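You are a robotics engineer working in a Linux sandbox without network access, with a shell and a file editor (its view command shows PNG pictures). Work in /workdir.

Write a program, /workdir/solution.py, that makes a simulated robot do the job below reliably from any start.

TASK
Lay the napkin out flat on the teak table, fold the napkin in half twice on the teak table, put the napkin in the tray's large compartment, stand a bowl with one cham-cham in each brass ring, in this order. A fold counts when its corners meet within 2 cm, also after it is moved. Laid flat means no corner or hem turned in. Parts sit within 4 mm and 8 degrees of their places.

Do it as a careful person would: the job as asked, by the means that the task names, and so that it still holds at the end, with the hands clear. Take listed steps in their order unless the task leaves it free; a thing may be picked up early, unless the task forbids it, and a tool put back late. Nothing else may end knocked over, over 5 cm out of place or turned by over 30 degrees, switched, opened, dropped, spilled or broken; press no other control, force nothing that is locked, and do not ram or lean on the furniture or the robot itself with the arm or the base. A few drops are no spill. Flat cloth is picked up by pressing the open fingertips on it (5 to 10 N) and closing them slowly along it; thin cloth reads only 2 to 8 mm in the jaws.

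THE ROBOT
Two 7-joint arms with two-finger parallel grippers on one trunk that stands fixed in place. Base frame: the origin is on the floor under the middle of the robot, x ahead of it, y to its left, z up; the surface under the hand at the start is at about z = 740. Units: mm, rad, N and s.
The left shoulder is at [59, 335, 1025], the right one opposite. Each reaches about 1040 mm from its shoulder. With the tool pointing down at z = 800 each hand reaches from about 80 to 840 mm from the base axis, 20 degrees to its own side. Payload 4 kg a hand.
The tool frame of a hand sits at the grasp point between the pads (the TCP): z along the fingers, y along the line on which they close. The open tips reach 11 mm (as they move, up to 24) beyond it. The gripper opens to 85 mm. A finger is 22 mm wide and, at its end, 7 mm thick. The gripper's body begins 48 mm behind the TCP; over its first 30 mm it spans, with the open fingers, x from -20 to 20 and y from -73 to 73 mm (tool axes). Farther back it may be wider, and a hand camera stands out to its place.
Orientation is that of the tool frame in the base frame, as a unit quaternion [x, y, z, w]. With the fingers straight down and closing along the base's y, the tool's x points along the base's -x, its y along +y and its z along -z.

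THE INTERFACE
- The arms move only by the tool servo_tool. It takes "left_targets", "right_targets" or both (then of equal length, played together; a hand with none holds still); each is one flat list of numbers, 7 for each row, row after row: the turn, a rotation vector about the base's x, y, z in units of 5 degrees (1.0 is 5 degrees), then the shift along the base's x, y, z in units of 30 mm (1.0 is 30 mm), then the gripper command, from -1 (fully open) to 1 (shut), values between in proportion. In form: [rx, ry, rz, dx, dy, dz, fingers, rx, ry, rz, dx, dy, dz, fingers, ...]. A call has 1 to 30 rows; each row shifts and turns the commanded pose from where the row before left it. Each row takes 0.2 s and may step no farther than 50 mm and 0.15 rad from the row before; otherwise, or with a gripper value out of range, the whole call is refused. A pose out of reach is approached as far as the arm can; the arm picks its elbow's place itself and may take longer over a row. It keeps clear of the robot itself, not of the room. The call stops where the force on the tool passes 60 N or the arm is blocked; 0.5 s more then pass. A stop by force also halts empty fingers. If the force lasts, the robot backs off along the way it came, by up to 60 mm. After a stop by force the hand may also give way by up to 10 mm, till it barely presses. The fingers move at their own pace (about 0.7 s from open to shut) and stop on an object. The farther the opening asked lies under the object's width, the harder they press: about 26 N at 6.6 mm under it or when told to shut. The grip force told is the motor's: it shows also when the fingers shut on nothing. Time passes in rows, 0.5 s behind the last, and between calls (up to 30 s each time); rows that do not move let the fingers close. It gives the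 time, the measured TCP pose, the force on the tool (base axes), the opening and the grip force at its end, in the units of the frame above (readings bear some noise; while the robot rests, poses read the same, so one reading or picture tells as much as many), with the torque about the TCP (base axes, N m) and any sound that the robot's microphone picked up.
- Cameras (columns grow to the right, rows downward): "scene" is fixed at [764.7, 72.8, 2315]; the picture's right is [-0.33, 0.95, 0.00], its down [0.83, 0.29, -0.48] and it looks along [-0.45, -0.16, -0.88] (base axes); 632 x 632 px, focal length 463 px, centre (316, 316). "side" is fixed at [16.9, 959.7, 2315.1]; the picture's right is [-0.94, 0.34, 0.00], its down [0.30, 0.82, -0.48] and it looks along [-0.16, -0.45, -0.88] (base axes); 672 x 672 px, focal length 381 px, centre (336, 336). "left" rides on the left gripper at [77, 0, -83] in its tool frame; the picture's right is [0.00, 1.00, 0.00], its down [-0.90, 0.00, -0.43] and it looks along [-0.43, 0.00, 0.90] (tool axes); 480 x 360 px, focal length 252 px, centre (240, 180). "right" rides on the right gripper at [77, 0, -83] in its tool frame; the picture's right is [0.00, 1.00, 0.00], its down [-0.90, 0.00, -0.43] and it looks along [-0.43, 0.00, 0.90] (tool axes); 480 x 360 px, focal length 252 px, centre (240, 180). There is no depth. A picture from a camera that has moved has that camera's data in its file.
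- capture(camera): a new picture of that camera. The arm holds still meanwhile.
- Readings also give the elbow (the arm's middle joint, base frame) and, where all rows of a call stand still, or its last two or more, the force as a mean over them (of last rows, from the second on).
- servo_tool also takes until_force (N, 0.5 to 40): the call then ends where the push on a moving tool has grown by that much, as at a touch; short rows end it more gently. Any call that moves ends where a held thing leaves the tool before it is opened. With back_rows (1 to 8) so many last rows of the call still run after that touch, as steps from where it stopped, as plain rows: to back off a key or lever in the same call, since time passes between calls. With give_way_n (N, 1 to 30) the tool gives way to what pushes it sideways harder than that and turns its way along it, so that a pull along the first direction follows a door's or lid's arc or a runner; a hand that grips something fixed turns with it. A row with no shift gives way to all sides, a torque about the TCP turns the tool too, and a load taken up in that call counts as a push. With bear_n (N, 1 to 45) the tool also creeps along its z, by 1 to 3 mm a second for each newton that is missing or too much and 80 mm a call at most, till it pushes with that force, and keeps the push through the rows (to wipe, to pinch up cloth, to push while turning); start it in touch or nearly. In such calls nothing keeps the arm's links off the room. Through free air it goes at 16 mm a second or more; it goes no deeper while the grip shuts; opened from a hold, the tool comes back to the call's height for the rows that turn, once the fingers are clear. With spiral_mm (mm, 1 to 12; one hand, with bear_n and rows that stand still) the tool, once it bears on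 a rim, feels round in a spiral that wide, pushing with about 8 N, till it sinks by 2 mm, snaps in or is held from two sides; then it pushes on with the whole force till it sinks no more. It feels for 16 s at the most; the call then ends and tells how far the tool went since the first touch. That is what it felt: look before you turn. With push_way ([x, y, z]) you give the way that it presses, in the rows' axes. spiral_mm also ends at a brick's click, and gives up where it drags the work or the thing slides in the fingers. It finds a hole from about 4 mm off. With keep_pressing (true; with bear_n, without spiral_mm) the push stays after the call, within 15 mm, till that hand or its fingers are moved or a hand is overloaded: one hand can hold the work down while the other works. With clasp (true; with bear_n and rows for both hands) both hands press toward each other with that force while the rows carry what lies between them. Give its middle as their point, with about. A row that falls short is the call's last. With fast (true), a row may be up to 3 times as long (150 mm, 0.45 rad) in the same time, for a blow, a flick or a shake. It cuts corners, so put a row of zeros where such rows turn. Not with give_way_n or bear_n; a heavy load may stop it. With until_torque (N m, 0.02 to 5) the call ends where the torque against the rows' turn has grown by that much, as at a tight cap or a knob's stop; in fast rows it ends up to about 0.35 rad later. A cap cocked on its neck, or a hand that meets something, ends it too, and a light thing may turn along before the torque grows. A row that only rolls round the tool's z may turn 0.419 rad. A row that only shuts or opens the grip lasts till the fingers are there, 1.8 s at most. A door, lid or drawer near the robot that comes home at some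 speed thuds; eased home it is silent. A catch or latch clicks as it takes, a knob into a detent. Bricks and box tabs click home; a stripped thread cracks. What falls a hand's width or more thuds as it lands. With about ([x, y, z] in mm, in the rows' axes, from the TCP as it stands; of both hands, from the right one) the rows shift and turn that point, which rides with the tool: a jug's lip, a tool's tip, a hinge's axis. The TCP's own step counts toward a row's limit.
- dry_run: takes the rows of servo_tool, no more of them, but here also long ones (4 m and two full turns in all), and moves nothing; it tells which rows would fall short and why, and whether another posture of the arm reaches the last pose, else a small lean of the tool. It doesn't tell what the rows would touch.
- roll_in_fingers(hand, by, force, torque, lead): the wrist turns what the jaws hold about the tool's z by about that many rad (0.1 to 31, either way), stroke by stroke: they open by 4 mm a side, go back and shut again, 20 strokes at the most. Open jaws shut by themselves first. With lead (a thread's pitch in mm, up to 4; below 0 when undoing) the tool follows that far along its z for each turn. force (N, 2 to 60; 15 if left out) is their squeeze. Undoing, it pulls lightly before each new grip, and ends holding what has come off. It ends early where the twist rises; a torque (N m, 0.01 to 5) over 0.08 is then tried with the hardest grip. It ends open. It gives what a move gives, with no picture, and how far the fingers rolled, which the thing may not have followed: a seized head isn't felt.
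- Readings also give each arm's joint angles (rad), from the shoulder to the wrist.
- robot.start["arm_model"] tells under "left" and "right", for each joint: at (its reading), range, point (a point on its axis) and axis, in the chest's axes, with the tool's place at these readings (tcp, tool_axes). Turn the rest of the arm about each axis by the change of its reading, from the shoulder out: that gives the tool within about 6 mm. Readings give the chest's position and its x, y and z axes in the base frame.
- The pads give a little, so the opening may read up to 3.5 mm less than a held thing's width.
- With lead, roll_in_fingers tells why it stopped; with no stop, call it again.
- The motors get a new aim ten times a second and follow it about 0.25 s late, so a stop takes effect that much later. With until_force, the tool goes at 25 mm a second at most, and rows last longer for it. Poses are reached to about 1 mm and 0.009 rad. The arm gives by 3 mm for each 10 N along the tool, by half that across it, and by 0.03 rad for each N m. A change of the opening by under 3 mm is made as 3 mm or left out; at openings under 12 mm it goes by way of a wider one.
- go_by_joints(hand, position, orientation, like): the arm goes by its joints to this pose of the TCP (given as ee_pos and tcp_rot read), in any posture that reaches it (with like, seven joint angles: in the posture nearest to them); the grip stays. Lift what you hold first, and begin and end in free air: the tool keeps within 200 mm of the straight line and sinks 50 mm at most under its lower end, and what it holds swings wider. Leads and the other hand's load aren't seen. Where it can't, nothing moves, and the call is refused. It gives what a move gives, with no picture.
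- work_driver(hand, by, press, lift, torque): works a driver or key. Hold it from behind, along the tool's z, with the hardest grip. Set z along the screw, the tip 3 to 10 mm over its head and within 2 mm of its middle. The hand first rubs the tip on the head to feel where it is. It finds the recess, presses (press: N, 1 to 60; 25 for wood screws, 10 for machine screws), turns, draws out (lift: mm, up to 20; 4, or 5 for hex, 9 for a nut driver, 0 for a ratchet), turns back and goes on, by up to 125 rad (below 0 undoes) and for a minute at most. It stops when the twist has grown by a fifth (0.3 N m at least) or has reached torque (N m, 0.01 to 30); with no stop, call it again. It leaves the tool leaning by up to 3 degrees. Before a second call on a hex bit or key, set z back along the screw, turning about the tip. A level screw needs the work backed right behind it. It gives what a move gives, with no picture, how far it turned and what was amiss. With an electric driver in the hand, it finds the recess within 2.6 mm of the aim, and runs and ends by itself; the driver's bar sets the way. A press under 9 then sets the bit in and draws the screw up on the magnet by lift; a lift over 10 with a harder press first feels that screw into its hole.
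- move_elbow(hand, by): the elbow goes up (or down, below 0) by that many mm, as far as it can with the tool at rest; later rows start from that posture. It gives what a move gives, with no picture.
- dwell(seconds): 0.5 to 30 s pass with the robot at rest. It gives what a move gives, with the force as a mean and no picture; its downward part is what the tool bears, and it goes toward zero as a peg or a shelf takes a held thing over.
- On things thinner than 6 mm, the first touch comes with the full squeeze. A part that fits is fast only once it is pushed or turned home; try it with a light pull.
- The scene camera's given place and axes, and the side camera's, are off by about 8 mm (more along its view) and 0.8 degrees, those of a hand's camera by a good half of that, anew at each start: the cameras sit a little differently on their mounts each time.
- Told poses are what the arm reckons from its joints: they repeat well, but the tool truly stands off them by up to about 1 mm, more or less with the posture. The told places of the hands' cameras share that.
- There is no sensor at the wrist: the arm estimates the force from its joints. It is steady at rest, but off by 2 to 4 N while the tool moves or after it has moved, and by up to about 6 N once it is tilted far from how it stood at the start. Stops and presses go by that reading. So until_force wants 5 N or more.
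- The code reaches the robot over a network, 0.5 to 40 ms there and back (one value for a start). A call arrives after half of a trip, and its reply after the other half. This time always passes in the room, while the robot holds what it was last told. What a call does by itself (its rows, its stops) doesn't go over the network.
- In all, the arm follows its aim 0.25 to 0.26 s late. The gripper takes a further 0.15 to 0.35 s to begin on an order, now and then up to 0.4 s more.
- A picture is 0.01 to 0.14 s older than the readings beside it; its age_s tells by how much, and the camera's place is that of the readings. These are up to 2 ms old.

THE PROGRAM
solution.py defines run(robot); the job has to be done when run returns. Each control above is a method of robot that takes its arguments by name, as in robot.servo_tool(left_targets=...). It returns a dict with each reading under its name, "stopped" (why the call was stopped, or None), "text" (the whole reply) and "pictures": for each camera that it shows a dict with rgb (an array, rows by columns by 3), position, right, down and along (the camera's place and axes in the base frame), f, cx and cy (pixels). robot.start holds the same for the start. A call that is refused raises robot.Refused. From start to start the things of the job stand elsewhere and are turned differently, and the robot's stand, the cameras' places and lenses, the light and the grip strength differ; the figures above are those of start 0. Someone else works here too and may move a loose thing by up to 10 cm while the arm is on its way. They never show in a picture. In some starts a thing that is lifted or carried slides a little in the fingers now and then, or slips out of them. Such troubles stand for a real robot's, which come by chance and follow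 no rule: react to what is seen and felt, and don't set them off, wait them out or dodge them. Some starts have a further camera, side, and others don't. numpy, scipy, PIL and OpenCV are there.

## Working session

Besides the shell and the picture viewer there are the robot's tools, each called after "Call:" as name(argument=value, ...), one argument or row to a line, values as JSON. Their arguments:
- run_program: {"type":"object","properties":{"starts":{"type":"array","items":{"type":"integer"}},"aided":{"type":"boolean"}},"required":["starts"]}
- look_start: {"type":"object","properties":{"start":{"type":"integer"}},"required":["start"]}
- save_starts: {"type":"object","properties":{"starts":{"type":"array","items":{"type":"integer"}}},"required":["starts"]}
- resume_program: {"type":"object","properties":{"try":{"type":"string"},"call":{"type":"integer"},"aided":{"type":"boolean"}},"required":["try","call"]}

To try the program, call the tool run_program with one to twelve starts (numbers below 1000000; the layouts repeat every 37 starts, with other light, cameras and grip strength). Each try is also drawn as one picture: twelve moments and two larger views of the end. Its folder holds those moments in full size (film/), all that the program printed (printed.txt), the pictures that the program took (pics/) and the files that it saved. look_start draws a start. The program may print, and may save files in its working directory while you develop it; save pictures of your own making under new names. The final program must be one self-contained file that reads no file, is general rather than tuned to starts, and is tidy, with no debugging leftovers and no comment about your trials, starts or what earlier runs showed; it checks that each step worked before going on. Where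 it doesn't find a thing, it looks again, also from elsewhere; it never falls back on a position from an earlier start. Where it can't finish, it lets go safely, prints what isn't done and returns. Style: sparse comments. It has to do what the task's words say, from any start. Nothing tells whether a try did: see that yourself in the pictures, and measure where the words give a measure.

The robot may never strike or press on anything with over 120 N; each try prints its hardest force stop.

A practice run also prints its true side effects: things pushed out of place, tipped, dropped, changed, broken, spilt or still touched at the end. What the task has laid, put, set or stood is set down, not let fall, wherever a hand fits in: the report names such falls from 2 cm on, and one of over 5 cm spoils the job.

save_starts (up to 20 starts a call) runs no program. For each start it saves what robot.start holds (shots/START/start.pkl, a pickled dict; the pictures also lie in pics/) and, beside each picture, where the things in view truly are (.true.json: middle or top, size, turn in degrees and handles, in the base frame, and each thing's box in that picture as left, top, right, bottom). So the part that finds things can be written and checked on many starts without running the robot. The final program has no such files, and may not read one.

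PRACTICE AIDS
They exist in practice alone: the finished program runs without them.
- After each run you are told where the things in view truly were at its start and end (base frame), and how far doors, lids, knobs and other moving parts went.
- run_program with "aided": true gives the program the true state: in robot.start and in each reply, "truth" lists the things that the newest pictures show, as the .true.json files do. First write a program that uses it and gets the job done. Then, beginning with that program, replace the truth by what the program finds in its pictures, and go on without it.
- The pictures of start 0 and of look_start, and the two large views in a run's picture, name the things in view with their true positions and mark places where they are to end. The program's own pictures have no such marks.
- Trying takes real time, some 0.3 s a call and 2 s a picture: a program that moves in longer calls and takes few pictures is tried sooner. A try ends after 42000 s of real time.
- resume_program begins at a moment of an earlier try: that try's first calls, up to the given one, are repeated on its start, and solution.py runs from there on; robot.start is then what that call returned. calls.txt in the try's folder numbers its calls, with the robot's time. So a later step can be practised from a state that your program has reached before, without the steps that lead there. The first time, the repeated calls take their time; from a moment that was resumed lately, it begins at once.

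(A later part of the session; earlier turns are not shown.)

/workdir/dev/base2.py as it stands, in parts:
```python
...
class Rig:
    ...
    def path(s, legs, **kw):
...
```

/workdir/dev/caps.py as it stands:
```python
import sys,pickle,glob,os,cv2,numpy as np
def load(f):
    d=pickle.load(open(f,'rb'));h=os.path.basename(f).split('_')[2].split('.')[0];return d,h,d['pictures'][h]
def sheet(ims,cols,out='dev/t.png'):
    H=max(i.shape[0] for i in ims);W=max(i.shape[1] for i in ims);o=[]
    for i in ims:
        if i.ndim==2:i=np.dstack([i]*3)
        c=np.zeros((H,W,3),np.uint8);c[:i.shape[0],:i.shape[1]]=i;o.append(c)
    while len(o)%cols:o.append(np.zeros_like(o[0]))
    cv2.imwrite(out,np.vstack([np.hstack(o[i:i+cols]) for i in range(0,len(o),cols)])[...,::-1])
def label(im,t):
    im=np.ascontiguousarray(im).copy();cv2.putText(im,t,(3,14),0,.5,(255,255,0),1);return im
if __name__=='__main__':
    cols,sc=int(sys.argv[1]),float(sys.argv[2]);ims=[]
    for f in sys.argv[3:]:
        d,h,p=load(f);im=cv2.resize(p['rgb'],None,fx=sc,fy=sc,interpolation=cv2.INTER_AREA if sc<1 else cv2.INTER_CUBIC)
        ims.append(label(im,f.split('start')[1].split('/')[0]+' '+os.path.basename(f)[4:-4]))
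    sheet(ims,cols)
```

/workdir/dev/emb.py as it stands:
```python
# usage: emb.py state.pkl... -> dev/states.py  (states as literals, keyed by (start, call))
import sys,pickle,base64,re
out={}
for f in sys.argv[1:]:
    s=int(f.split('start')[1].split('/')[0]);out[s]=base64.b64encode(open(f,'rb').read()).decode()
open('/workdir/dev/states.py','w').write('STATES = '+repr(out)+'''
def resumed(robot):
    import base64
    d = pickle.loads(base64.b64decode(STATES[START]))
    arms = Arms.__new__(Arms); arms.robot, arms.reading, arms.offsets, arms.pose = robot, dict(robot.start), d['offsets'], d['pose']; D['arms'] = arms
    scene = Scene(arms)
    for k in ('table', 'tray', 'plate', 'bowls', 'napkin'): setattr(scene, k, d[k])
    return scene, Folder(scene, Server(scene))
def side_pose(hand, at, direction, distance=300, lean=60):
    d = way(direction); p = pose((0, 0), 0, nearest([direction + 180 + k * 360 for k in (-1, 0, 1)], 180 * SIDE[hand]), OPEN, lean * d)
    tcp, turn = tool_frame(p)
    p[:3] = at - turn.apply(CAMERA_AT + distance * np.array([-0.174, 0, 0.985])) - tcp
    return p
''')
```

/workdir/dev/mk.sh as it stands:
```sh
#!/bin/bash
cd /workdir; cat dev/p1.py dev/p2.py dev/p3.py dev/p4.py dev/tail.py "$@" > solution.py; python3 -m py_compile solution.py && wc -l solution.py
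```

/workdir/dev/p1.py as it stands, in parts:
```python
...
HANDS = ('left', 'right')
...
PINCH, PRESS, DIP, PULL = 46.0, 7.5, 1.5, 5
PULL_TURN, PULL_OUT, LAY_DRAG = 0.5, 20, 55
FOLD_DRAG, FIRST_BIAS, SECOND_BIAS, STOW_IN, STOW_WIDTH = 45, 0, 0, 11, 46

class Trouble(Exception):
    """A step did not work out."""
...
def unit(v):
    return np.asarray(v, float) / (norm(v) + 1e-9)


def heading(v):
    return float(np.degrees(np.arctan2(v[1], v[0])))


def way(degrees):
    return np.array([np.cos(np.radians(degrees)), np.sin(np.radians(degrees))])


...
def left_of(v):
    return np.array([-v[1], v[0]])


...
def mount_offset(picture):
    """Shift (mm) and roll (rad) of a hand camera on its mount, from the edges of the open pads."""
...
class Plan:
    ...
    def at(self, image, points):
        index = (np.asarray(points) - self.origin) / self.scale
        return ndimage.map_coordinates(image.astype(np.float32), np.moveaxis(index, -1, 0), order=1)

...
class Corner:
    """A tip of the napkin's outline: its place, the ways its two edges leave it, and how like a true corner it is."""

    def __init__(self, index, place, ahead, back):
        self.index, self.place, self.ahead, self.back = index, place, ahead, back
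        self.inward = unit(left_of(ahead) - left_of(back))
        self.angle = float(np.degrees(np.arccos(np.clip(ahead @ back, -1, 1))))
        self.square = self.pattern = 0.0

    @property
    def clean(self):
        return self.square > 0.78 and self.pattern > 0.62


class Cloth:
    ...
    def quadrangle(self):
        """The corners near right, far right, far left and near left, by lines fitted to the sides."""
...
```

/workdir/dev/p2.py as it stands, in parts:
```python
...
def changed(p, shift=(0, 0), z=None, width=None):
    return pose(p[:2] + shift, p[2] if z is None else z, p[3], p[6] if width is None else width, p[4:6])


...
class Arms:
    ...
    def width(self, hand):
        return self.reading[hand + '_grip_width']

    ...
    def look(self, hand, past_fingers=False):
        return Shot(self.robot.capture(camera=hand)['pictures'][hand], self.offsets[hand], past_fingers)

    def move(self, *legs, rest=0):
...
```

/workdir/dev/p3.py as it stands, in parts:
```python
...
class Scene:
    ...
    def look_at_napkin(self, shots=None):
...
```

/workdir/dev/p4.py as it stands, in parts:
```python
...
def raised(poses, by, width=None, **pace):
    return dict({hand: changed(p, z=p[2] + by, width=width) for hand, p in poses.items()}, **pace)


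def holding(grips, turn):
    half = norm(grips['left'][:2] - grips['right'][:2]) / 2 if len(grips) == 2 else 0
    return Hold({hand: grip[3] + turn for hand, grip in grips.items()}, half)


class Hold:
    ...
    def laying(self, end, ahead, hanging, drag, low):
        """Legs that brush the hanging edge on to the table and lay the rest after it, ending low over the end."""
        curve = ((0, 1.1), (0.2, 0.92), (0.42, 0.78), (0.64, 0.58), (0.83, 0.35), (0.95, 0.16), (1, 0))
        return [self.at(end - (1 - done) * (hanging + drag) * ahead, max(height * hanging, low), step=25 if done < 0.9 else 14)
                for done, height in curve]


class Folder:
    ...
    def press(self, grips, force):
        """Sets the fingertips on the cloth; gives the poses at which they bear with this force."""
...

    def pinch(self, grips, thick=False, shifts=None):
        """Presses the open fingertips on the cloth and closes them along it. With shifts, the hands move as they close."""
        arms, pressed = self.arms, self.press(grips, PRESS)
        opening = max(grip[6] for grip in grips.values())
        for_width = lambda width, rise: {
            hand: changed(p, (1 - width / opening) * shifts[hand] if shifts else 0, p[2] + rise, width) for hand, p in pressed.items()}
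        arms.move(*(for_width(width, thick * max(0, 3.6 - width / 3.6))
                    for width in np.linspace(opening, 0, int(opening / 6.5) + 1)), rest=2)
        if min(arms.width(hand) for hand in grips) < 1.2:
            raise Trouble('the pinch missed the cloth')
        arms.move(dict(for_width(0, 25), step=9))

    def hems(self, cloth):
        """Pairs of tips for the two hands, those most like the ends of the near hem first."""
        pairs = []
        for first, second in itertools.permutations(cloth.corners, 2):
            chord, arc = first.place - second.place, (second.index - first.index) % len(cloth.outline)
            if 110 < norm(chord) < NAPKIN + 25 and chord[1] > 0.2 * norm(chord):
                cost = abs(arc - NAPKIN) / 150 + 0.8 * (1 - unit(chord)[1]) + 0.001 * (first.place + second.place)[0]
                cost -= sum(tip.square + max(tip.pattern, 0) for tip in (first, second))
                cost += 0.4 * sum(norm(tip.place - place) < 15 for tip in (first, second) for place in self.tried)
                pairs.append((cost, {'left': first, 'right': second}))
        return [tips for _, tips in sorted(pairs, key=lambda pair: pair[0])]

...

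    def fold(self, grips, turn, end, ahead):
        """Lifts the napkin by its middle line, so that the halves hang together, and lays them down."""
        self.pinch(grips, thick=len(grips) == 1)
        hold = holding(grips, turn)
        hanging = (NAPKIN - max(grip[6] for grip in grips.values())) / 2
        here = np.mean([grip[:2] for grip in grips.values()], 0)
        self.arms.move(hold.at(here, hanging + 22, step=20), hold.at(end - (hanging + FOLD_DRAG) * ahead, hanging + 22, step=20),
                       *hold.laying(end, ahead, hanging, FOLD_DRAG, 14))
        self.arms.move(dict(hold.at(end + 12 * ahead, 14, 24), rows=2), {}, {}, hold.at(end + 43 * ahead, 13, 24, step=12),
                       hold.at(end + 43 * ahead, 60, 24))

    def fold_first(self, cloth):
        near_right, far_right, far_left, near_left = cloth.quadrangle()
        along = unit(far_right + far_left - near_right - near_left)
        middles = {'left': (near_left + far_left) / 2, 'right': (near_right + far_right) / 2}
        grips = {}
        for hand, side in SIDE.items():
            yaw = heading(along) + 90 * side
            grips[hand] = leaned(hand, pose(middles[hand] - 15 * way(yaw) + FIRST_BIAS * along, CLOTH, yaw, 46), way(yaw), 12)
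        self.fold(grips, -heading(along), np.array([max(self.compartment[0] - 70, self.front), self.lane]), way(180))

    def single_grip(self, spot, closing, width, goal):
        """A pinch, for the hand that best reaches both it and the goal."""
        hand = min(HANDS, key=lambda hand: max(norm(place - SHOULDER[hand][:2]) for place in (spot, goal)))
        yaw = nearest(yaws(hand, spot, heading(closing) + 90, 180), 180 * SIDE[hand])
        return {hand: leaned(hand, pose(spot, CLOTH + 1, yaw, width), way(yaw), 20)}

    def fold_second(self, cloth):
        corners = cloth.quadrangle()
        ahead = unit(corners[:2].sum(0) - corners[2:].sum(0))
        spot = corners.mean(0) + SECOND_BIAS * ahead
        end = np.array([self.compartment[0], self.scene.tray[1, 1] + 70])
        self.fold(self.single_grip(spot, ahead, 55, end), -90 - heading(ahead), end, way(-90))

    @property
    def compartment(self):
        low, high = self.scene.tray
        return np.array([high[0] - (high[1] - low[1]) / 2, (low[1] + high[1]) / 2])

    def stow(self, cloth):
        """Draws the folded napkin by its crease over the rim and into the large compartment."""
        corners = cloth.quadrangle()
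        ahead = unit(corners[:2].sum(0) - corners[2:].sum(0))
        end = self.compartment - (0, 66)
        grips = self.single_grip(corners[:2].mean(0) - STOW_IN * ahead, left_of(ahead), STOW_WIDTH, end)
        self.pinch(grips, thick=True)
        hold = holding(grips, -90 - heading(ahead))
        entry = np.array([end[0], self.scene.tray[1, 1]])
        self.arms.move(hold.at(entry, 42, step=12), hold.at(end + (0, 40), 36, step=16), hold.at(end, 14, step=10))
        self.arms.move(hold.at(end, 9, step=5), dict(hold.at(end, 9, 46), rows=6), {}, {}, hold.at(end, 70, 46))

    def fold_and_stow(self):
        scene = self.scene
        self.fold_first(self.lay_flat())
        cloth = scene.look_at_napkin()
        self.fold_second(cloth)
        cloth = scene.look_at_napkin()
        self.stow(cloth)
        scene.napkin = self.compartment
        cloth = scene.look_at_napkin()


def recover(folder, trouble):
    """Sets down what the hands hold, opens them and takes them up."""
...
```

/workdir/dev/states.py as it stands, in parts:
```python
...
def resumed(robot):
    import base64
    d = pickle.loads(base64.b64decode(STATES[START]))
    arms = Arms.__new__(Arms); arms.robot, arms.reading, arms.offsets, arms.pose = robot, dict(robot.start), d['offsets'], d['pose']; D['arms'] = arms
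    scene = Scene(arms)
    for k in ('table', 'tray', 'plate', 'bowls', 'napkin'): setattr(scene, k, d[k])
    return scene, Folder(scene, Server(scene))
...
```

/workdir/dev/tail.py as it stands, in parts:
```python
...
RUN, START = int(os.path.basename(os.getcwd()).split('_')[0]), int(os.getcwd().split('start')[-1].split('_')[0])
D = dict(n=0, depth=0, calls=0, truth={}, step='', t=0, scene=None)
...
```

View /workdir/dev/t.png

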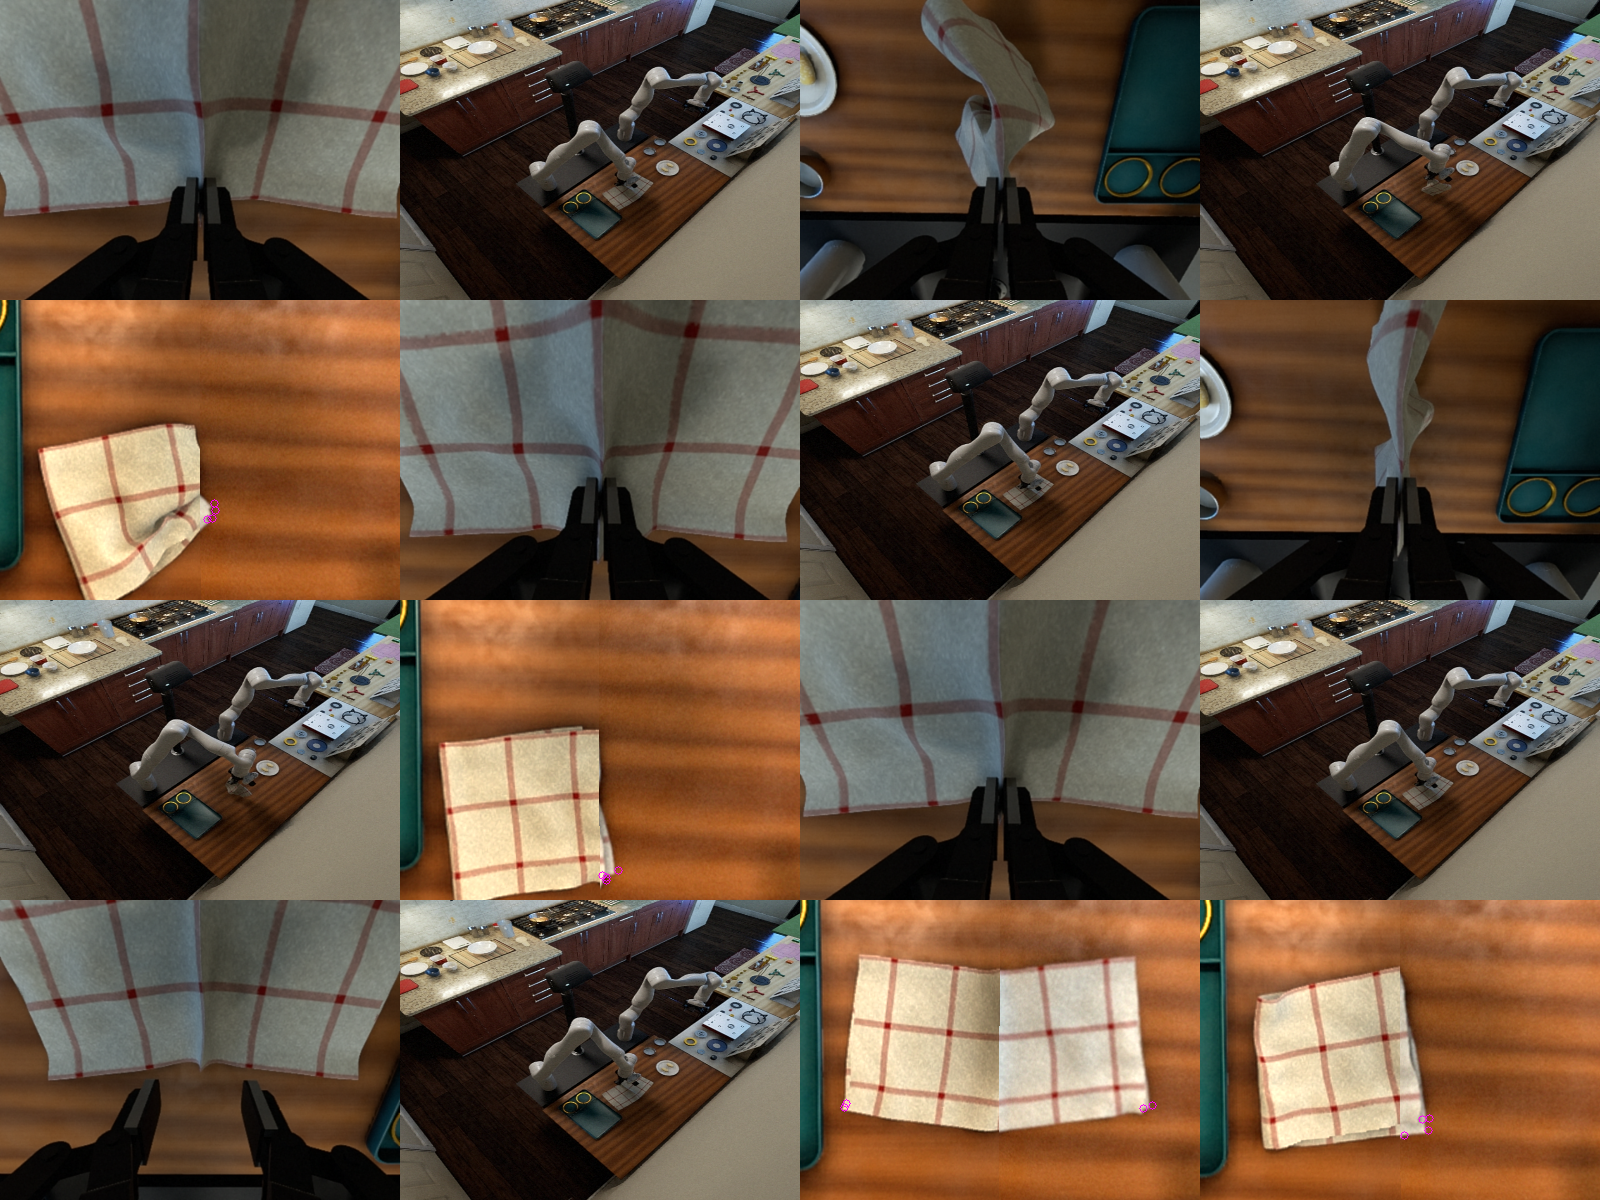

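```bash
cd /workdir; python3 - <<'E'
s=open('dev/p4.py').read()
def swap(a,b,new):
    global s
    i=s.index(a);j=s.index(b,i);s=s[:i]+new+s[j:]
swap("    def pinch(","    def hems(",'''    def pinch(self, grips, shifts=None):
        """Presses the open fingertips on the cloth and closes them along it. With shifts, the hands move as they close."""
        arms, pressed = self.arms, self.press(grips, PRESS)
        opening = max(grip[6] for grip in grips.values())
        legs = [{hand: changed(p, done * shifts[hand] if shifts else 0, width=(1 - done) * opening) for hand, p in pressed.items()}
                for done in np.linspace(0, 1, int(opening / 6.5) + 1)]
        arms.move(*legs, rest=2)
        for _ in range(3):
            if max(arms.width(hand) for hand in grips) > 3.2:
                arms.move(legs[-1], rest=2)
        if min(arms.width(hand) for hand in grips) < 1.2:
            raise Trouble('the pinch missed the cloth')
        arms.move(raised(legs[-1], 25, step=9))

''')
swap("    def fold(self","    def fold_first(",'''    def fold(self, grips, turn, end, ahead, hanging):
        """Lifts the napkin by its middle line, so that the halves hang together, and lays them down."""
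        self.pinch(grips)
        hold = holding(grips, turn)
        here = np.mean([grip[:2] for grip in grips.values()], 0)
        self.arms.move(hold.at(here, hanging + 22, step=20), hold.at(end - (hanging + FOLD_DRAG) * ahead, hanging + 22, step=20),
                       *hold.laying(end, ahead, hanging, FOLD_DRAG, 14))
        self.arms.move(dict(hold.at(end + 12 * ahead, 14, 24), rows=2), {}, {}, hold.at(end + 43 * ahead, 13, 24, step=12),
                       hold.at(end + 43 * ahead, 60, 24))

''')
s=s.replace("self.lane]), way(180))","self.lane]), way(180), 132)")
swap("    def fold_second(","    @property\n    def compartment",'''    def fold_second(self, cloth):
        """Pinches near the first crease, where the upper layer takes the lower one along."""
        corners = cloth.quadrangle()
        ahead = unit(corners[:2].sum(0) - corners[2:].sum(0))
        spot = corners[::3].mean(0) + SECOND_IN * left_of(ahead) + SECOND_BIAS * ahead
        end = np.array([self.compartment[0] - 77 + SECOND_IN, self.scene.tray[1, 1] + 70])
        self.fold(self.single_grip(spot, ahead, PINCH, end), SECOND_TURN - 90 - heading(ahead), end, way(-90), 165)

''')
swap("    def stow(","    def fold_and_stow",'''    def stow(self, cloth):
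        """Draws the folded napkin by its crease over the rim and into the large compartment."""
        corners = cloth.quadrangle()
        ahead, crease = unit(corners[:2].sum(0) - corners[2:].sum(0)), unit(corners[1] - corners[0])
        end = self.compartment + (STOW_AT - 77, -70)
        spot = corners[0] + STOW_AT * crease
        if STOW_WAY == 'along':
            grips = self.single_grip(spot + STOW_IN * left_of(crease), crease, PINCH, end)
            self.pinch(grips)
        else:
            grips = self.single_grip(spot + 12 * left_of(crease), left_of(crease), 40, end)
            grips = {hand: grip + (0, 0, -0.5, 0, *(7 * left_of(crease)), 0) for hand, grip in grips.items()}
            self.pinch(grips, {hand: 20 * left_of(crease) for hand in grips})
            end += (0, 20)
        hold = holding(grips, -heading(crease))
        entry = np.array([end[0], self.scene.tray[1, 1]])
        self.arms.move(hold.at(entry, 42, step=12), hold.at(end + (0, 40), 36, step=16), hold.at(end, 14, step=10))
        if STOW_WAY == 'along':
            self.arms.move(hold.at(end, 8, step=5), dict(hold.at(end, 8, 46), rows=6), {}, {}, hold.at(end, 70, 46))
        else:
            self.arms.move(dict(hold.at(end - (0, 10), 14, 24), rows=2), {}, {}, hold.at(end - (0, 24), 20, 24, step=8),
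                           hold.at(end - (0, 40), 26, 24, step=8), hold.at(end - (0, 40), 70, 24))

''')
open('dev/p4.py','w').write(s)
s=open('dev/p1.py').read()
s=s.replace("FOLD_DRAG, FIRST_BIAS, SECOND_BIAS, STOW_IN, STOW_WIDTH = 45, 0, 0, 11, 46","FOLD_DRAG, FIRST_BIAS, SECOND_BIAS, SECOND_IN, SECOND_TURN = 45, 0, 0, 42, 0\nSTOW_WAY, STOW_IN, STOW_AT = 'along', 8, 77")
open('dev/p1.py','w').write(s)
E
cat > dev/x5.py <<'E'
def trial(robot):
    global STOW_WAY, STOW_IN, STOW_AT, SECOND_IN
    scene, f = resumed(robot); arms = scene.arms
    V = (RUN - 25) % 4; D['tag'] = f' V{V}'
    STOW_WAY, STOW_IN, STOW_AT, SECOND_IN = [('along', 7, 77, 42), ('across', 0, 60, 47), ('along', 7, 34, 36), ('across', 0, 30, 42)][V]
    f.fold_second(scene.look_at_napkin())
    _p = f.pinch
    f.pinch = lambda g, *a: (_p(g, *a), arms.look(list(g)[0]))
    f.stow(scene.look_at_napkin()); scene.napkin = f.compartment; scene.look_at_napkin()
E
dev/mk.sh dev/states.py dev/x5.py
cat > dev/rv.py <<'E'
# rv.py runs... : per run, cloth plans (cropped) and the hand pictures taken outside of looks
import sys,glob,subprocess
sys.path.insert(0,'/workdir/dev')
from caps import *
n=int(sys.argv[1]);ims=[]
for d0 in sys.argv[2:]:
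    row=[]
    for f in sorted(glob.glob(d0+'/cloth_*.pkl'))[-n:]:
        d=pickle.load(open(f,'rb'));im=d['rgb'].astype('f');im=np.ascontiguousarray((255*np.clip(im/np.percentile(im,99),0,1)**1.3).astype('u1'))
        c=np.clip((d['outline'].mean(0)-d['origin']).astype(int),125,395);im=cv2.resize(im[c[0]-125:c[0]+125,c[1]-125:c[1]+125],None,fx=1.5,fy=1.5,interpolation=cv2.INTER_CUBIC)
        if d['truth']:
            for k,q in enumerate(d['truth'][0]['own_corners']): cv2.circle(im,tuple(int(v) for v in 1.5*(np.array(q[:2])-d['origin']-c+125)[::-1]),4,[(255,0,255),(0,255,0),(0,0,255),(0,255,255)][k],1)
        row.append(label(im,d0.split('/')[-1]+' '+d['after']))
    row+=[cv2.resize(load(f)[2]['rgb'][:300,90:390],(375,375)) for f in sorted(glob.glob(d0+'/cap_*_stow.pkl'))]
    ims.append(row)
m=max(map(len,ims));k=max(1,5//m) if m>2 else 2
sheet([i for r in ims for i in r+[np.zeros((375,375,3),'u1')]*(m-len(r))],m*k)
E
```

```text
1261 solution.py
```

Call:
resume_program(
  try="021_start77",
  call=81,
  aided=true,
)

```text
start 77: the program ran to its end; ended at 199 s after 27 calls; force stops 0; side effects: none; picture: runs/025_start77/film.png
truly, at the start (base frame, mm): napkin middle [395.0, 90.0, 767.0], its own corners [[482.0, 33.0, 741.0], [439.0, 132.0, 742.0], [392.0, 205.0, 741.0], [290.0, 13.0, 741.0]], 26% lying open; teak table top [483.0, 8.0, 740.0], turned 90.0 degrees; tray's large compartment top [434.0, -300.0, 744.0], turned 90.0 degrees; steel katori bowl middle [268.0, 447.0, 754.0], turned 66.0 degrees; coconut cham-cham middle [456.0, 315.0, 755.0], turned -176.0 degrees; steel katori bowl middle [279.0, 324.0, 754.0], turned 40.0 degrees; coconut cham-cham middle [460.0, 260.0, 755.0], turned -176.0 degrees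; sweets plate middle [458.0, 287.0, 748.0], turned 94.0 degrees; chrome bezel middle [515.0, 572.0, 743.0], turned -90.0 degrees; stove knob middle [605.0, 575.0, 751.0], turned -55.0 degrees; large brass crown middle [405.0, 605.0, 747.0], turned -90.0 degrees; teal tray middle [383.0, -300.0, 749.0], turned -90.0 degrees; blue spill dish middle [552.0, 700.0, 747.0], turned -90.0 degrees
truly, at the end (base frame, mm): napkin middle [433.0, -297.0, 755.0], its own corners [[488.0, -207.0, 751.0], [466.0, -196.0, 759.0], [517.0, -248.0, 748.0], [496.0, -248.0, 753.0]], 24% lying open; teak table top [483.0, 8.0, 740.0], turned 90.0 degrees; tray's large compartment top [434.0, -303.0, 744.0], turned 91.0 degrees; steel katori bowl middle [268.0, 447.0, 754.0], turned 66.0 degrees; coconut cham-cham middle [456.0, 315.0, 755.0], turned -176.0 degrees; steel katori bowl middle [279.0, 324.0, 754.0], turned 40.0 degrees; coconut cham-cham middle [460.0, 260.0, 755.0], turned -176.0 degrees; teal tray middle [383.0, -303.0, 749.0], turned -89.0 degrees
```

Call:
resume_program(
  try="021_start77",
  call=81,
  aided=true,
)

```text
start 77: the program ran to its end; ended at 192 s after 27 calls; force stops 0; side effects: none; picture: runs/026_start77/film.png
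truly, at the start (base frame, mm): napkin middle [395.0, 90.0, 767.0], its own corners [[482.0, 33.0, 741.0], [439.0, 132.0, 742.0], [392.0, 205.0, 741.0], [290.0, 13.0, 741.0]], 26% lying open; teak table top [483.0, 8.0, 740.0], turned 90.0 degrees; tray's large compartment top [434.0, -300.0, 744.0], turned 90.0 degrees; steel katori bowl middle [268.0, 447.0, 754.0], turned 66.0 degrees; coconut cham-cham middle [456.0, 315.0, 755.0], turned -176.0 degrees; steel katori bowl middle [279.0, 324.0, 754.0], turned 40.0 degrees; coconut cham-cham middle [460.0, 260.0, 755.0], turned -176.0 degrees; sweets plate middle [458.0, 287.0, 748.0], turned 94.0 degrees; chrome bezel middle [515.0, 572.0, 743.0], turned -90.0 degrees; stove knob middle [605.0, 575.0, 751.0], turned -55.0 degrees; large brass crown middle [405.0, 605.0, 747.0], turned -90.0 degrees; teal tray middle [383.0, -300.0, 749.0], turned -90.0 degrees; blue spill dish middle [552.0, 700.0, 747.0], turned -90.0 degrees
truly, at the end (base frame, mm): napkin middle [425.0, -279.0, 750.0], its own corners [[458.0, -177.0, 762.0], [431.0, -160.0, 761.0], [519.0, -226.0, 755.0], [506.0, -218.0, 747.0]], 31% lying open; teak table top [483.0, 8.0, 740.0], turned 90.0 degrees; tray's large compartment top [434.0, -303.0, 744.0], turned 91.0 degrees; steel katori bowl middle [268.0, 447.0, 754.0], turned 66.0 degrees; coconut cham-cham middle [456.0, 315.0, 755.0], turned -176.0 degrees; steel katori bowl middle [279.0, 324.0, 754.0], turned 40.0 degrees; coconut cham-cham middle [460.0, 260.0, 755.0], turned -176.0 degrees; teal tray middle [383.0, -303.0, 749.0], turned -89.0 degrees
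```

Call:
resume_program(
  try="021_start77",
  call=81,
  aided=true,
)

```text
start 77: the program ran to its end; ended at 199 s after 27 calls; force stops 0; side effects: none; picture: runs/027_start77/film.png
truly, at the start (base frame, mm): napkin middle [395.0, 90.0, 767.0], its own corners [[482.0, 33.0, 741.0], [439.0, 132.0, 742.0], [392.0, 205.0, 741.0], [290.0, 13.0, 741.0]], 26% lying open; teak table top [483.0, 8.0, 740.0], turned 90.0 degrees; tray's large compartment top [434.0, -300.0, 744.0], turned 90.0 degrees; steel katori bowl middle [268.0, 447.0, 754.0], turned 66.0 degrees; coconut cham-cham middle [456.0, 315.0, 755.0], turned -176.0 degrees; steel katori bowl middle [279.0, 324.0, 754.0], turned 40.0 degrees; coconut cham-cham middle [460.0, 260.0, 755.0], turned -176.0 degrees; sweets plate middle [458.0, 287.0, 748.0], turned 94.0 degrees; chrome bezel middle [515.0, 572.0, 743.0], turned -90.0 degrees; stove knob middle [605.0, 575.0, 751.0], turned -55.0 degrees; large brass crown middle [405.0, 605.0, 747.0], turned -90.0 degrees; teal tray middle [383.0, -300.0, 749.0], turned -90.0 degrees; blue spill dish middle [552.0, 700.0, 747.0], turned -90.0 degrees
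truly, at the end (base frame, mm): napkin middle [399.0, -299.0, 752.0], its own corners [[453.0, -205.0, 746.0], [423.0, -201.0, 753.0], [427.0, -213.0, 755.0], [461.0, -208.0, 746.0]], 25% lying open; teak table top [483.0, 8.0, 740.0], turned 90.0 degrees; tray's large compartment top [434.0, -303.0, 744.0], turned 91.0 degrees; steel katori bowl middle [268.0, 447.0, 754.0], turned 66.0 degrees; coconut cham-cham middle [456.0, 315.0, 755.0], turned -176.0 degrees; steel katori bowl middle [279.0, 324.0, 754.0], turned 40.0 degrees; coconut cham-cham middle [460.0, 260.0, 755.0], turned -176.0 degrees; teal tray middle [383.0, -303.0, 749.0], turned -89.0 degrees
```

Call:
resume_program(
  try="021_start77",
  call=81,
  aided=true,
)

```text
start 77: the program ran to its end; ended at 196 s after 30 calls; force stops 0; side effects: none; picture: runs/028_start77/film.png
truly, at the start (base frame, mm): napkin middle [395.0, 90.0, 767.0], its own corners [[482.0, 33.0, 741.0], [439.0, 132.0, 742.0], [392.0, 205.0, 741.0], [290.0, 13.0, 741.0]], 26% lying open; teak table top [483.0, 8.0, 740.0], turned 90.0 degrees; tray's large compartment top [434.0, -300.0, 744.0], turned 90.0 degrees; steel katori bowl middle [268.0, 447.0, 754.0], turned 66.0 degrees; coconut cham-cham middle [456.0, 315.0, 755.0], turned -176.0 degrees; steel katori bowl middle [279.0, 324.0, 754.0], turned 40.0 degrees; coconut cham-cham middle [460.0, 260.0, 755.0], turned -176.0 degrees; sweets plate middle [458.0, 287.0, 748.0], turned 94.0 degrees; chrome bezel middle [515.0, 572.0, 743.0], turned -90.0 degrees; stove knob middle [605.0, 575.0, 751.0], turned -55.0 degrees; large brass crown middle [405.0, 605.0, 747.0], turned -90.0 degrees; teal tray middle [383.0, -300.0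, 749.0], turned -90.0 degrees; blue spill dish middle [552.0, 700.0, 747.0], turned -90.0 degrees
truly, at the end (base frame, mm): napkin middle [406.0, -287.0, 751.0], its own corners [[416.0, -178.0, 770.0], [390.0, -176.0, 760.0], [483.0, -219.0, 753.0], [468.0, -210.0, 748.0]], 30% lying open; teak table top [483.0, 8.0, 740.0], turned 90.0 degrees; tray's large compartment top [434.0, -303.0, 744.0], turned 91.0 degrees; steel katori bowl middle [268.0, 447.0, 754.0], turned 66.0 degrees; coconut cham-cham middle [456.0, 315.0, 755.0], turned -176.0 degrees; steel katori bowl middle [279.0, 324.0, 754.0], turned 40.0 degrees; coconut cham-cham middle [460.0, 260.0, 755.0], turned -176.0 degrees; teal tray middle [383.0, -303.0, 749.0], turned -89.0 degrees
```

```bash
cd /workdir; grep -h "w[0-9]\.\|w1[0-9]\.\|TRUE\|real" runs/02[5678]_start77/log.txt | cut -c1-150; python3 dev/rv.py 2 runs/02[5678]_start77
```

```text
= TRUE [[491, -179, 741], [498, 136, 741], [501, 127, 751], [495, -181, 741]] 0.5 756.0 meet [315, 14, 308, 4, 306, 317]
  #7 servo 155.0 r [390.8 -22.7 765.7] F[ 1.3 -1.   2.5] w2.5/43.6  
  #8 servo 156.1 r [389.8 -24.1 788.3] F[ 1.6  1.5 -0.6] w2.0/43.1  
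 #9 servo 162.6 r [ 404.8 -113.3  803.6] F[ 0.7 -0.3 -0.8] w2.0/43.2  
 #10 servo 163.7 r [ 404.5 -132.5  780.5] F[ 1.3 -1.   0.3] w2.0/43.2  
= TRUE [[462, -2, 751], [444, 35, 741], [487, 7, 746], [476, 7, 741]] 0.28 764.0 meet [42, 52, 12, 19, 27, 43]
  #19 servo 182.7 r [ 444.3 -150.9  765.6] F[4.  1.2 3.4] w2.5/43.4  
  #20 servo 183.8 r [ 443.4 -151.7  788.7] F[ 1.5 -0.7 -0.4] w2.5/43.9  
 #22 servo 188.1 r [ 440.5 -376.1  780.3] F[0.5 1.3 0.2] w2.5/43.8  
= TRUE [[488, -207, 751], [466, -196, 759], [517, -248, 748], [496, -248, 753]] 0.24 778.0 meet [26, 74, 22, 42, 50, 60]
real 485
= TRUE [[491, -179, 741], [498, 136, 741], [501, 127, 751], [495, -181, 741]] 0.5 756.0 meet [315, 14, 308, 4, 306, 317]
  #7 servo 154.9 r [396.  -23.2 765.8] F[0.2 0.9 3.5] w1.7/39.5  
  #8 servo 156.0 r [394.8 -24.8 787.6] F[ 0.3  1.  -0.3] w1.7/40.0  
 #9 servo 162.5 r [ 409.7 -113.6  803.3] F[ 1.6 -0.4 -0.8] w1.7/39.5  
 #10 servo 163.6 r [ 409.8 -131.7  780.2] F[ 1.5 -1.8  0.6] w1.7/39.2  
= TRUE [[403, 29, 751], [376, 49, 741], [471, 13, 751], [459, 11, 744]] 0.31 771.0 meet [35, 102, 14, 59, 70, 91]
  #19 servo 178.4 r [ 419.4 -134.9  764.7] F[ 1.9 -0.7  2.7] w1.7/43.4  
  #20 servo 179.5 r [ 418.8 -134.7  789.3] F[ 0.9  0.7 -0.9] w1.7/43.9  
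 #22 servo 183.8 r [ 422.  -356.5  779.9] F[ 1.1 -0.5  1.5] w1.7/44.0  
= TRUE [[458, -177, 762], [431, -160, 761], [519, -226, 755], [506, -218, 747]] 0.31 775.0 meet [32, 110, 17, 65, 79, 96]
real 382
= TRUE [[491, -179, 741], [498, 136, 741], [501, 127, 751], [495, -181, 741]] 0.5 756.0 meet [315, 14, 308, 4, 306, 317]
  #7 servo 154.5 r [383.8 -22.9 765.7] F[ 1.  -0.1  2.5] w2.8/41.4  
  #8 servo 155.6 r [383.2 -24.1 788.9] F[2.3 1.  0.4] w2.8/42.1  
 #9 servo 162.2 r [ 398.6 -113.5  803. ] F[ 0.4  0.5 -2.3] w2.8/41.6  
 #10 servo 163.2 r [ 398.9 -132.1  779.6] F[ 1.4  0.1 -0.5] w2.8/41.3  
= TRUE [[477, 8, 741], [471, 23, 741], [480, 16, 749], [482, 4, 741]] 0.25 762.0 meet [16, 14, 15, 6, 12, 22]
  #19 servo 182.5 r [ 395.7 -155.1  766.9] F[ 0.6 -0.1  3.9] w2.5/43.7  
  #20 servo 183.6 r [ 394.4 -155.2  789.5] F[ 1.5 -0.8 -1.6] w2.0/43.6  
 #22 servo 187.9 r [ 394.5 -376.1  780. ] F[ 0.3 -0.2 -0.4] w2.0/43.3  
= TRUE [[453, -205, 746], [423, -201, 753], [427, -213, 755], [461, -208, 746]] 0.25 783.0 meet [31, 13, 36, 9, 29, 39]
real 458
= TRUE [[491, -179, 741], [498, 136, 741], [501, 127, 751], [495, -181, 741]] 0.5 756.0 meet [315, 14, 308, 4, 306, 317]
  #7 servo 154.8 r [390.6 -23.9 765.7] F[1.6 1.6 2.2] w2.0/40.2  
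  #8 servo 155.8 r [389.1 -24.5 789. ] F[ 1.   1.2 -0.1] w2.0/39.9  
 #9 servo 162.3 r [ 404.8 -113.3  802.9] F[ 0.2  1.3 -1.3] w2.0/40.0  
 #10 servo 163.4 r [ 404.6 -132.2  780.3] F[ 2.  -0.9  0.3] w2.0/40.0  
= TRUE [[410, 38, 741], [380, 43, 741], [471, 9, 749], [441, -4, 741]] 0.31 769.0 meet [30, 97, 34, 52, 68, 77]
  #19 servo 178.3 r [ 397.4 -146.7  766.2] F[ 2.  -1.2  4.7] w5.9/6.6  
  #20 servo 179.4 r [ 397.4 -146.7  766.2] F[ 2.  -1.2  4.6] w5.9/6.5  
  #21 servo 180.5 r [ 397.4 -146.7  766.2] F[ 2.1 -1.2  4.5] w5.9/6.9  
  #22 servo 181.6 r [ 397.4 -146.7  766.2] F[ 2.1 -1.2  4.6] w5.9/6.2  
  #23 servo 183.2 r [ 396.3 -146.3  788.3] F[ 0.7  0.5 -0.6] w2.0/43.9  
 #25 servo 187.4 r [ 392.7 -356.8  780.2] F[1.4 2.4 1.8] w2.0/43.7  
= TRUE [[416, -178, 770], [390, -176, 760], [483, -219, 753], [468, -210, 748]] 0.3 775.0 meet [28, 103, 18, 65, 80, 86]
real 442
```

View /workdir/dev/t.png

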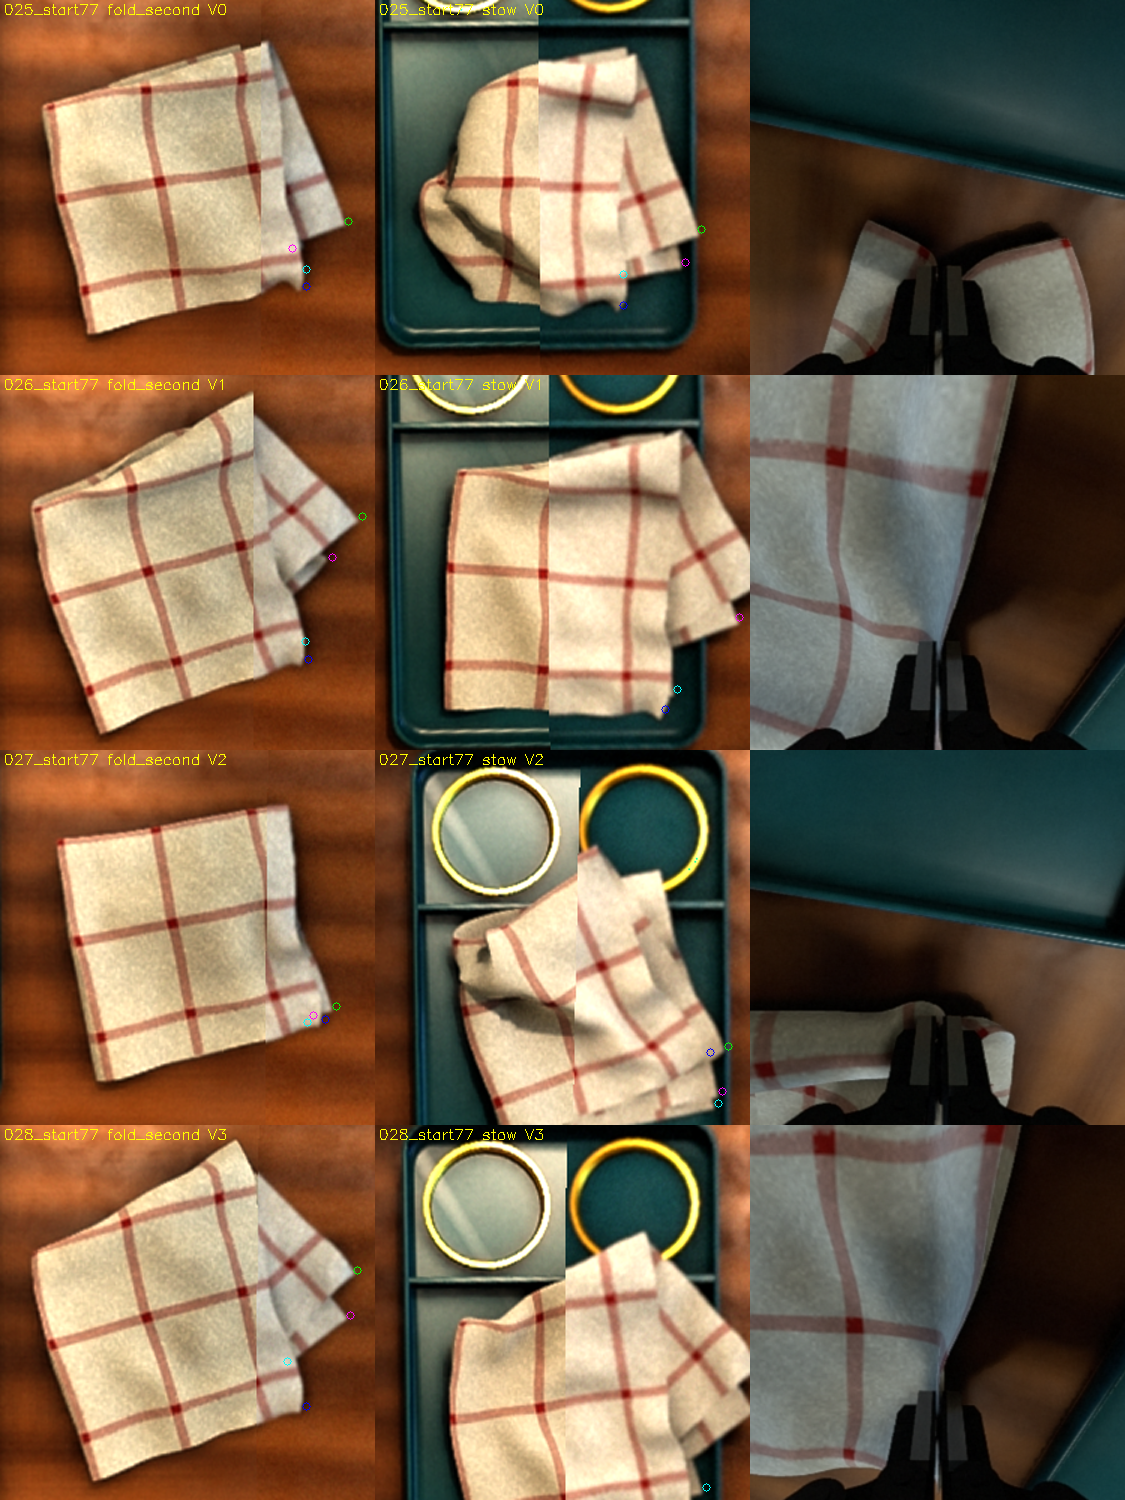

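```bash
cd /workdir
python3 - <<'E'
import sys,glob
sys.path.insert(0,'dev')
from vt import *
for r in sorted(glob.glob('runs/02[01]_start*')):
    f=sorted(glob.glob(r+'/cap_000*'))[0];d,h,p=load(f)
    print(r[5:],{h:(o[0].round(1).tolist(),round(float(np.degrees(o[1])),1)) for h,o in d['offsets'].items()})
print(sorted(glob.glob('runs/021_start43/pics/*'))[:6])
E
python3 dev/caps.py 4 0.9 runs/021_start43/cap_00[0-3]* runs/021_start64/cap_00[0-3]*
```

```text
020_start22 {'left': ([-0.6, 0.5, 6.9], 0.2), 'right': ([-2.7, 0.4, -2.7], -0.1)}
020_start27 {'left': ([2.2, 0.3, 4.2], 0.0), 'right': ([0.5, -3.0, 0.4], -0.0)}
020_start3 {'left': ([-1.5, -2.2, 0.7], -0.4), 'right': ([-3.3, 3.4, 3.2], 0.6)}
020_start50 {'left': ([-1.2, -3.8, 1.6], 0.2), 'right': ([-1.2, -3.4, -3.4], -0.3)}
020_start6 {'left': ([-1.5, -1.6, -1.7], -0.1), 'right': ([-0.1, 5.8, -0.7], 0.5)}
020_start8 {'left': ([1.5, -3.1, 6.6], 0.1), 'right': ([-5.2, -3.3, -7.4], 0.5)}
021_start38 {'left': ([3.2, -1.8, 7.9], -0.5), 'right': ([2.3, -2.0, -10.9], -0.2)}
021_start41 {'left': ([3.4, -0.1, 3.9], -0.6), 'right': ([0.5, 1.8, -2.0], -0.0)}
021_start42 {'left': ([0.4, 1.6, 1.7], -0.1), 'right': ([-1.7, -1.7, 3.8], -0.8)}
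021_start43 {'left': ([-4.2, 3.7, -5.7], -0.4), 'right': ([1.0, -10.1, 17.0], -0.0)}
021_start45 {'left': ([-1.7, 0.3, -4.2], 0.2), 'right': ([-0.9, 2.8, -4.3], -0.9)}
021_start47 {'left': ([0.2, -0.6, -10.7], -0.0), 'right': ([-1.4, -0.8, -2.6], -0.2)}
021_start51 {'left': ([1.9, 2.6, -6.5], 0.1), 'right': ([0.7, 2.8, 7.0], 0.2)}
021_start54 {'left': ([4.3, -2.1, 3.6], -0.4), 'right': ([4.4, 2.1, 8.6], -0.0)}
021_start59 {'left': ([0.9, -0.3, 7.5], 0.1), 'right': ([2.8, -0.5, 0.8], -0.2)}
021_start64 {'left': ([-4.8, -2.6, -7.2], -0.3), 'right': ([0.7, -1.1, -1.4], 0.2)}
021_start77 {'left': ([1.9, 0.4, 8.9], 0.2), 'right': ([-0.9, 0.0, 8.6], 0.7)}
021_start87 {'left': ([0.9, -2.9, 4.8], -0.0), 'right': ([-0.9, 0.4, 6.2], 0.4)}
['runs/021_start43/pics/000_left.json', 'runs/021_start43/pics/000_left.png', 'runs/021_start43/pics/000_right.json', 'runs/021_start43/pics/000_right.png', 'runs/021_start43/pics/000_scene.json', 'runs/021_start43/pics/000_scene.png']
```

View /workdir/dev/t.png

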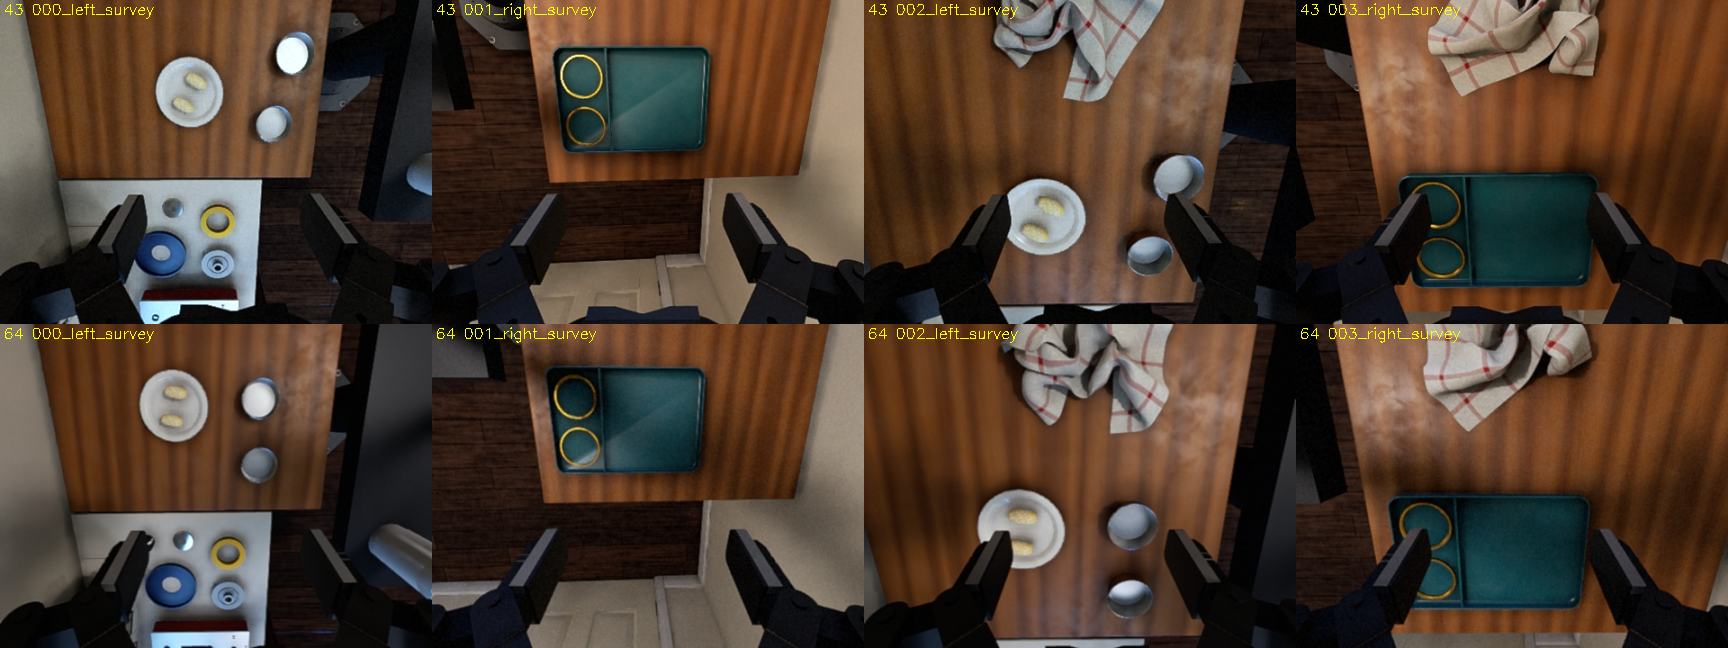

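```bash
cd /workdir; python3 - <<'E'
import sys,glob,json
sys.path.insert(0,'dev')
from vt import *
def start_pic(r,h):
    j=json.load(open(f'{r}/pics/000_{h}.json'));j['rgb']=cv2.imread(f'{r}/pics/000_{h}.png')[...,::-1];return j
t=time.time()
for r in ['runs/021_start43','runs/021_start38','runs/021_start47']:
  for h in HANDS:
    ps=[start_pic(r,h)]+[load(f)[2] for f in sorted(glob.glob(f'{r}/cap_*_{h}_*'))[:3]]
    o=[mount_offset(p) for p in ps]
    m=dict(ps[0],rgb=np.mean([np.sqrt(p['rgb'].astype('f')) for p in ps[:3]],0)**2);o.append(mount_offset(m))
    print(r[-2:],h,[x[0].round(1).tolist() for x in o])
print(time.time()-t)
sheet([start_pic('runs/021_start43',h)['rgb'] for h in HANDS],2)
E
```

```text
43 left [[-4.2, 3.7, -5.7], [-6.1, -9.1, 16.9], [-4.1, 3.8, -6.0], [-6.1, -9.0, 17.0], [-4.0, 3.7, -5.9]]
43 right [[1.0, -10.1, 17.0], [1.2, -10.3, 16.6], [1.0, -10.1, 16.9], [0.9, -10.1, 16.8], [1.0, -10.1, 16.9]]
38 left [[3.2, -1.8, 7.9], [3.3, -1.8, 7.8], [3.3, -1.8, 7.8], [3.2, -1.8, 7.2], [3.2, -1.8, 7.9]]
38 right [[2.3, -2.0, -10.9], [2.3, -2.0, -11.0], [2.3, -2.1, -11.0], [2.3, -2.0, -10.9], [2.3, -2.0, -10.9]]
47 left [[0.2, -0.6, -10.7], [0.3, -0.5, -11.0], [0.2, -0.6, -11.0], [0.3, -0.6, -11.2], [0.2, -0.6, -11.0]]
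47 right [[-1.4, -0.8, -2.6], [-1.5, -0.7, -2.9], [-1.4, -0.7, -2.9], [-1.3, -0.8, -3.3], [-1.4, -0.7, -2.8]]
3.615694522857666
```

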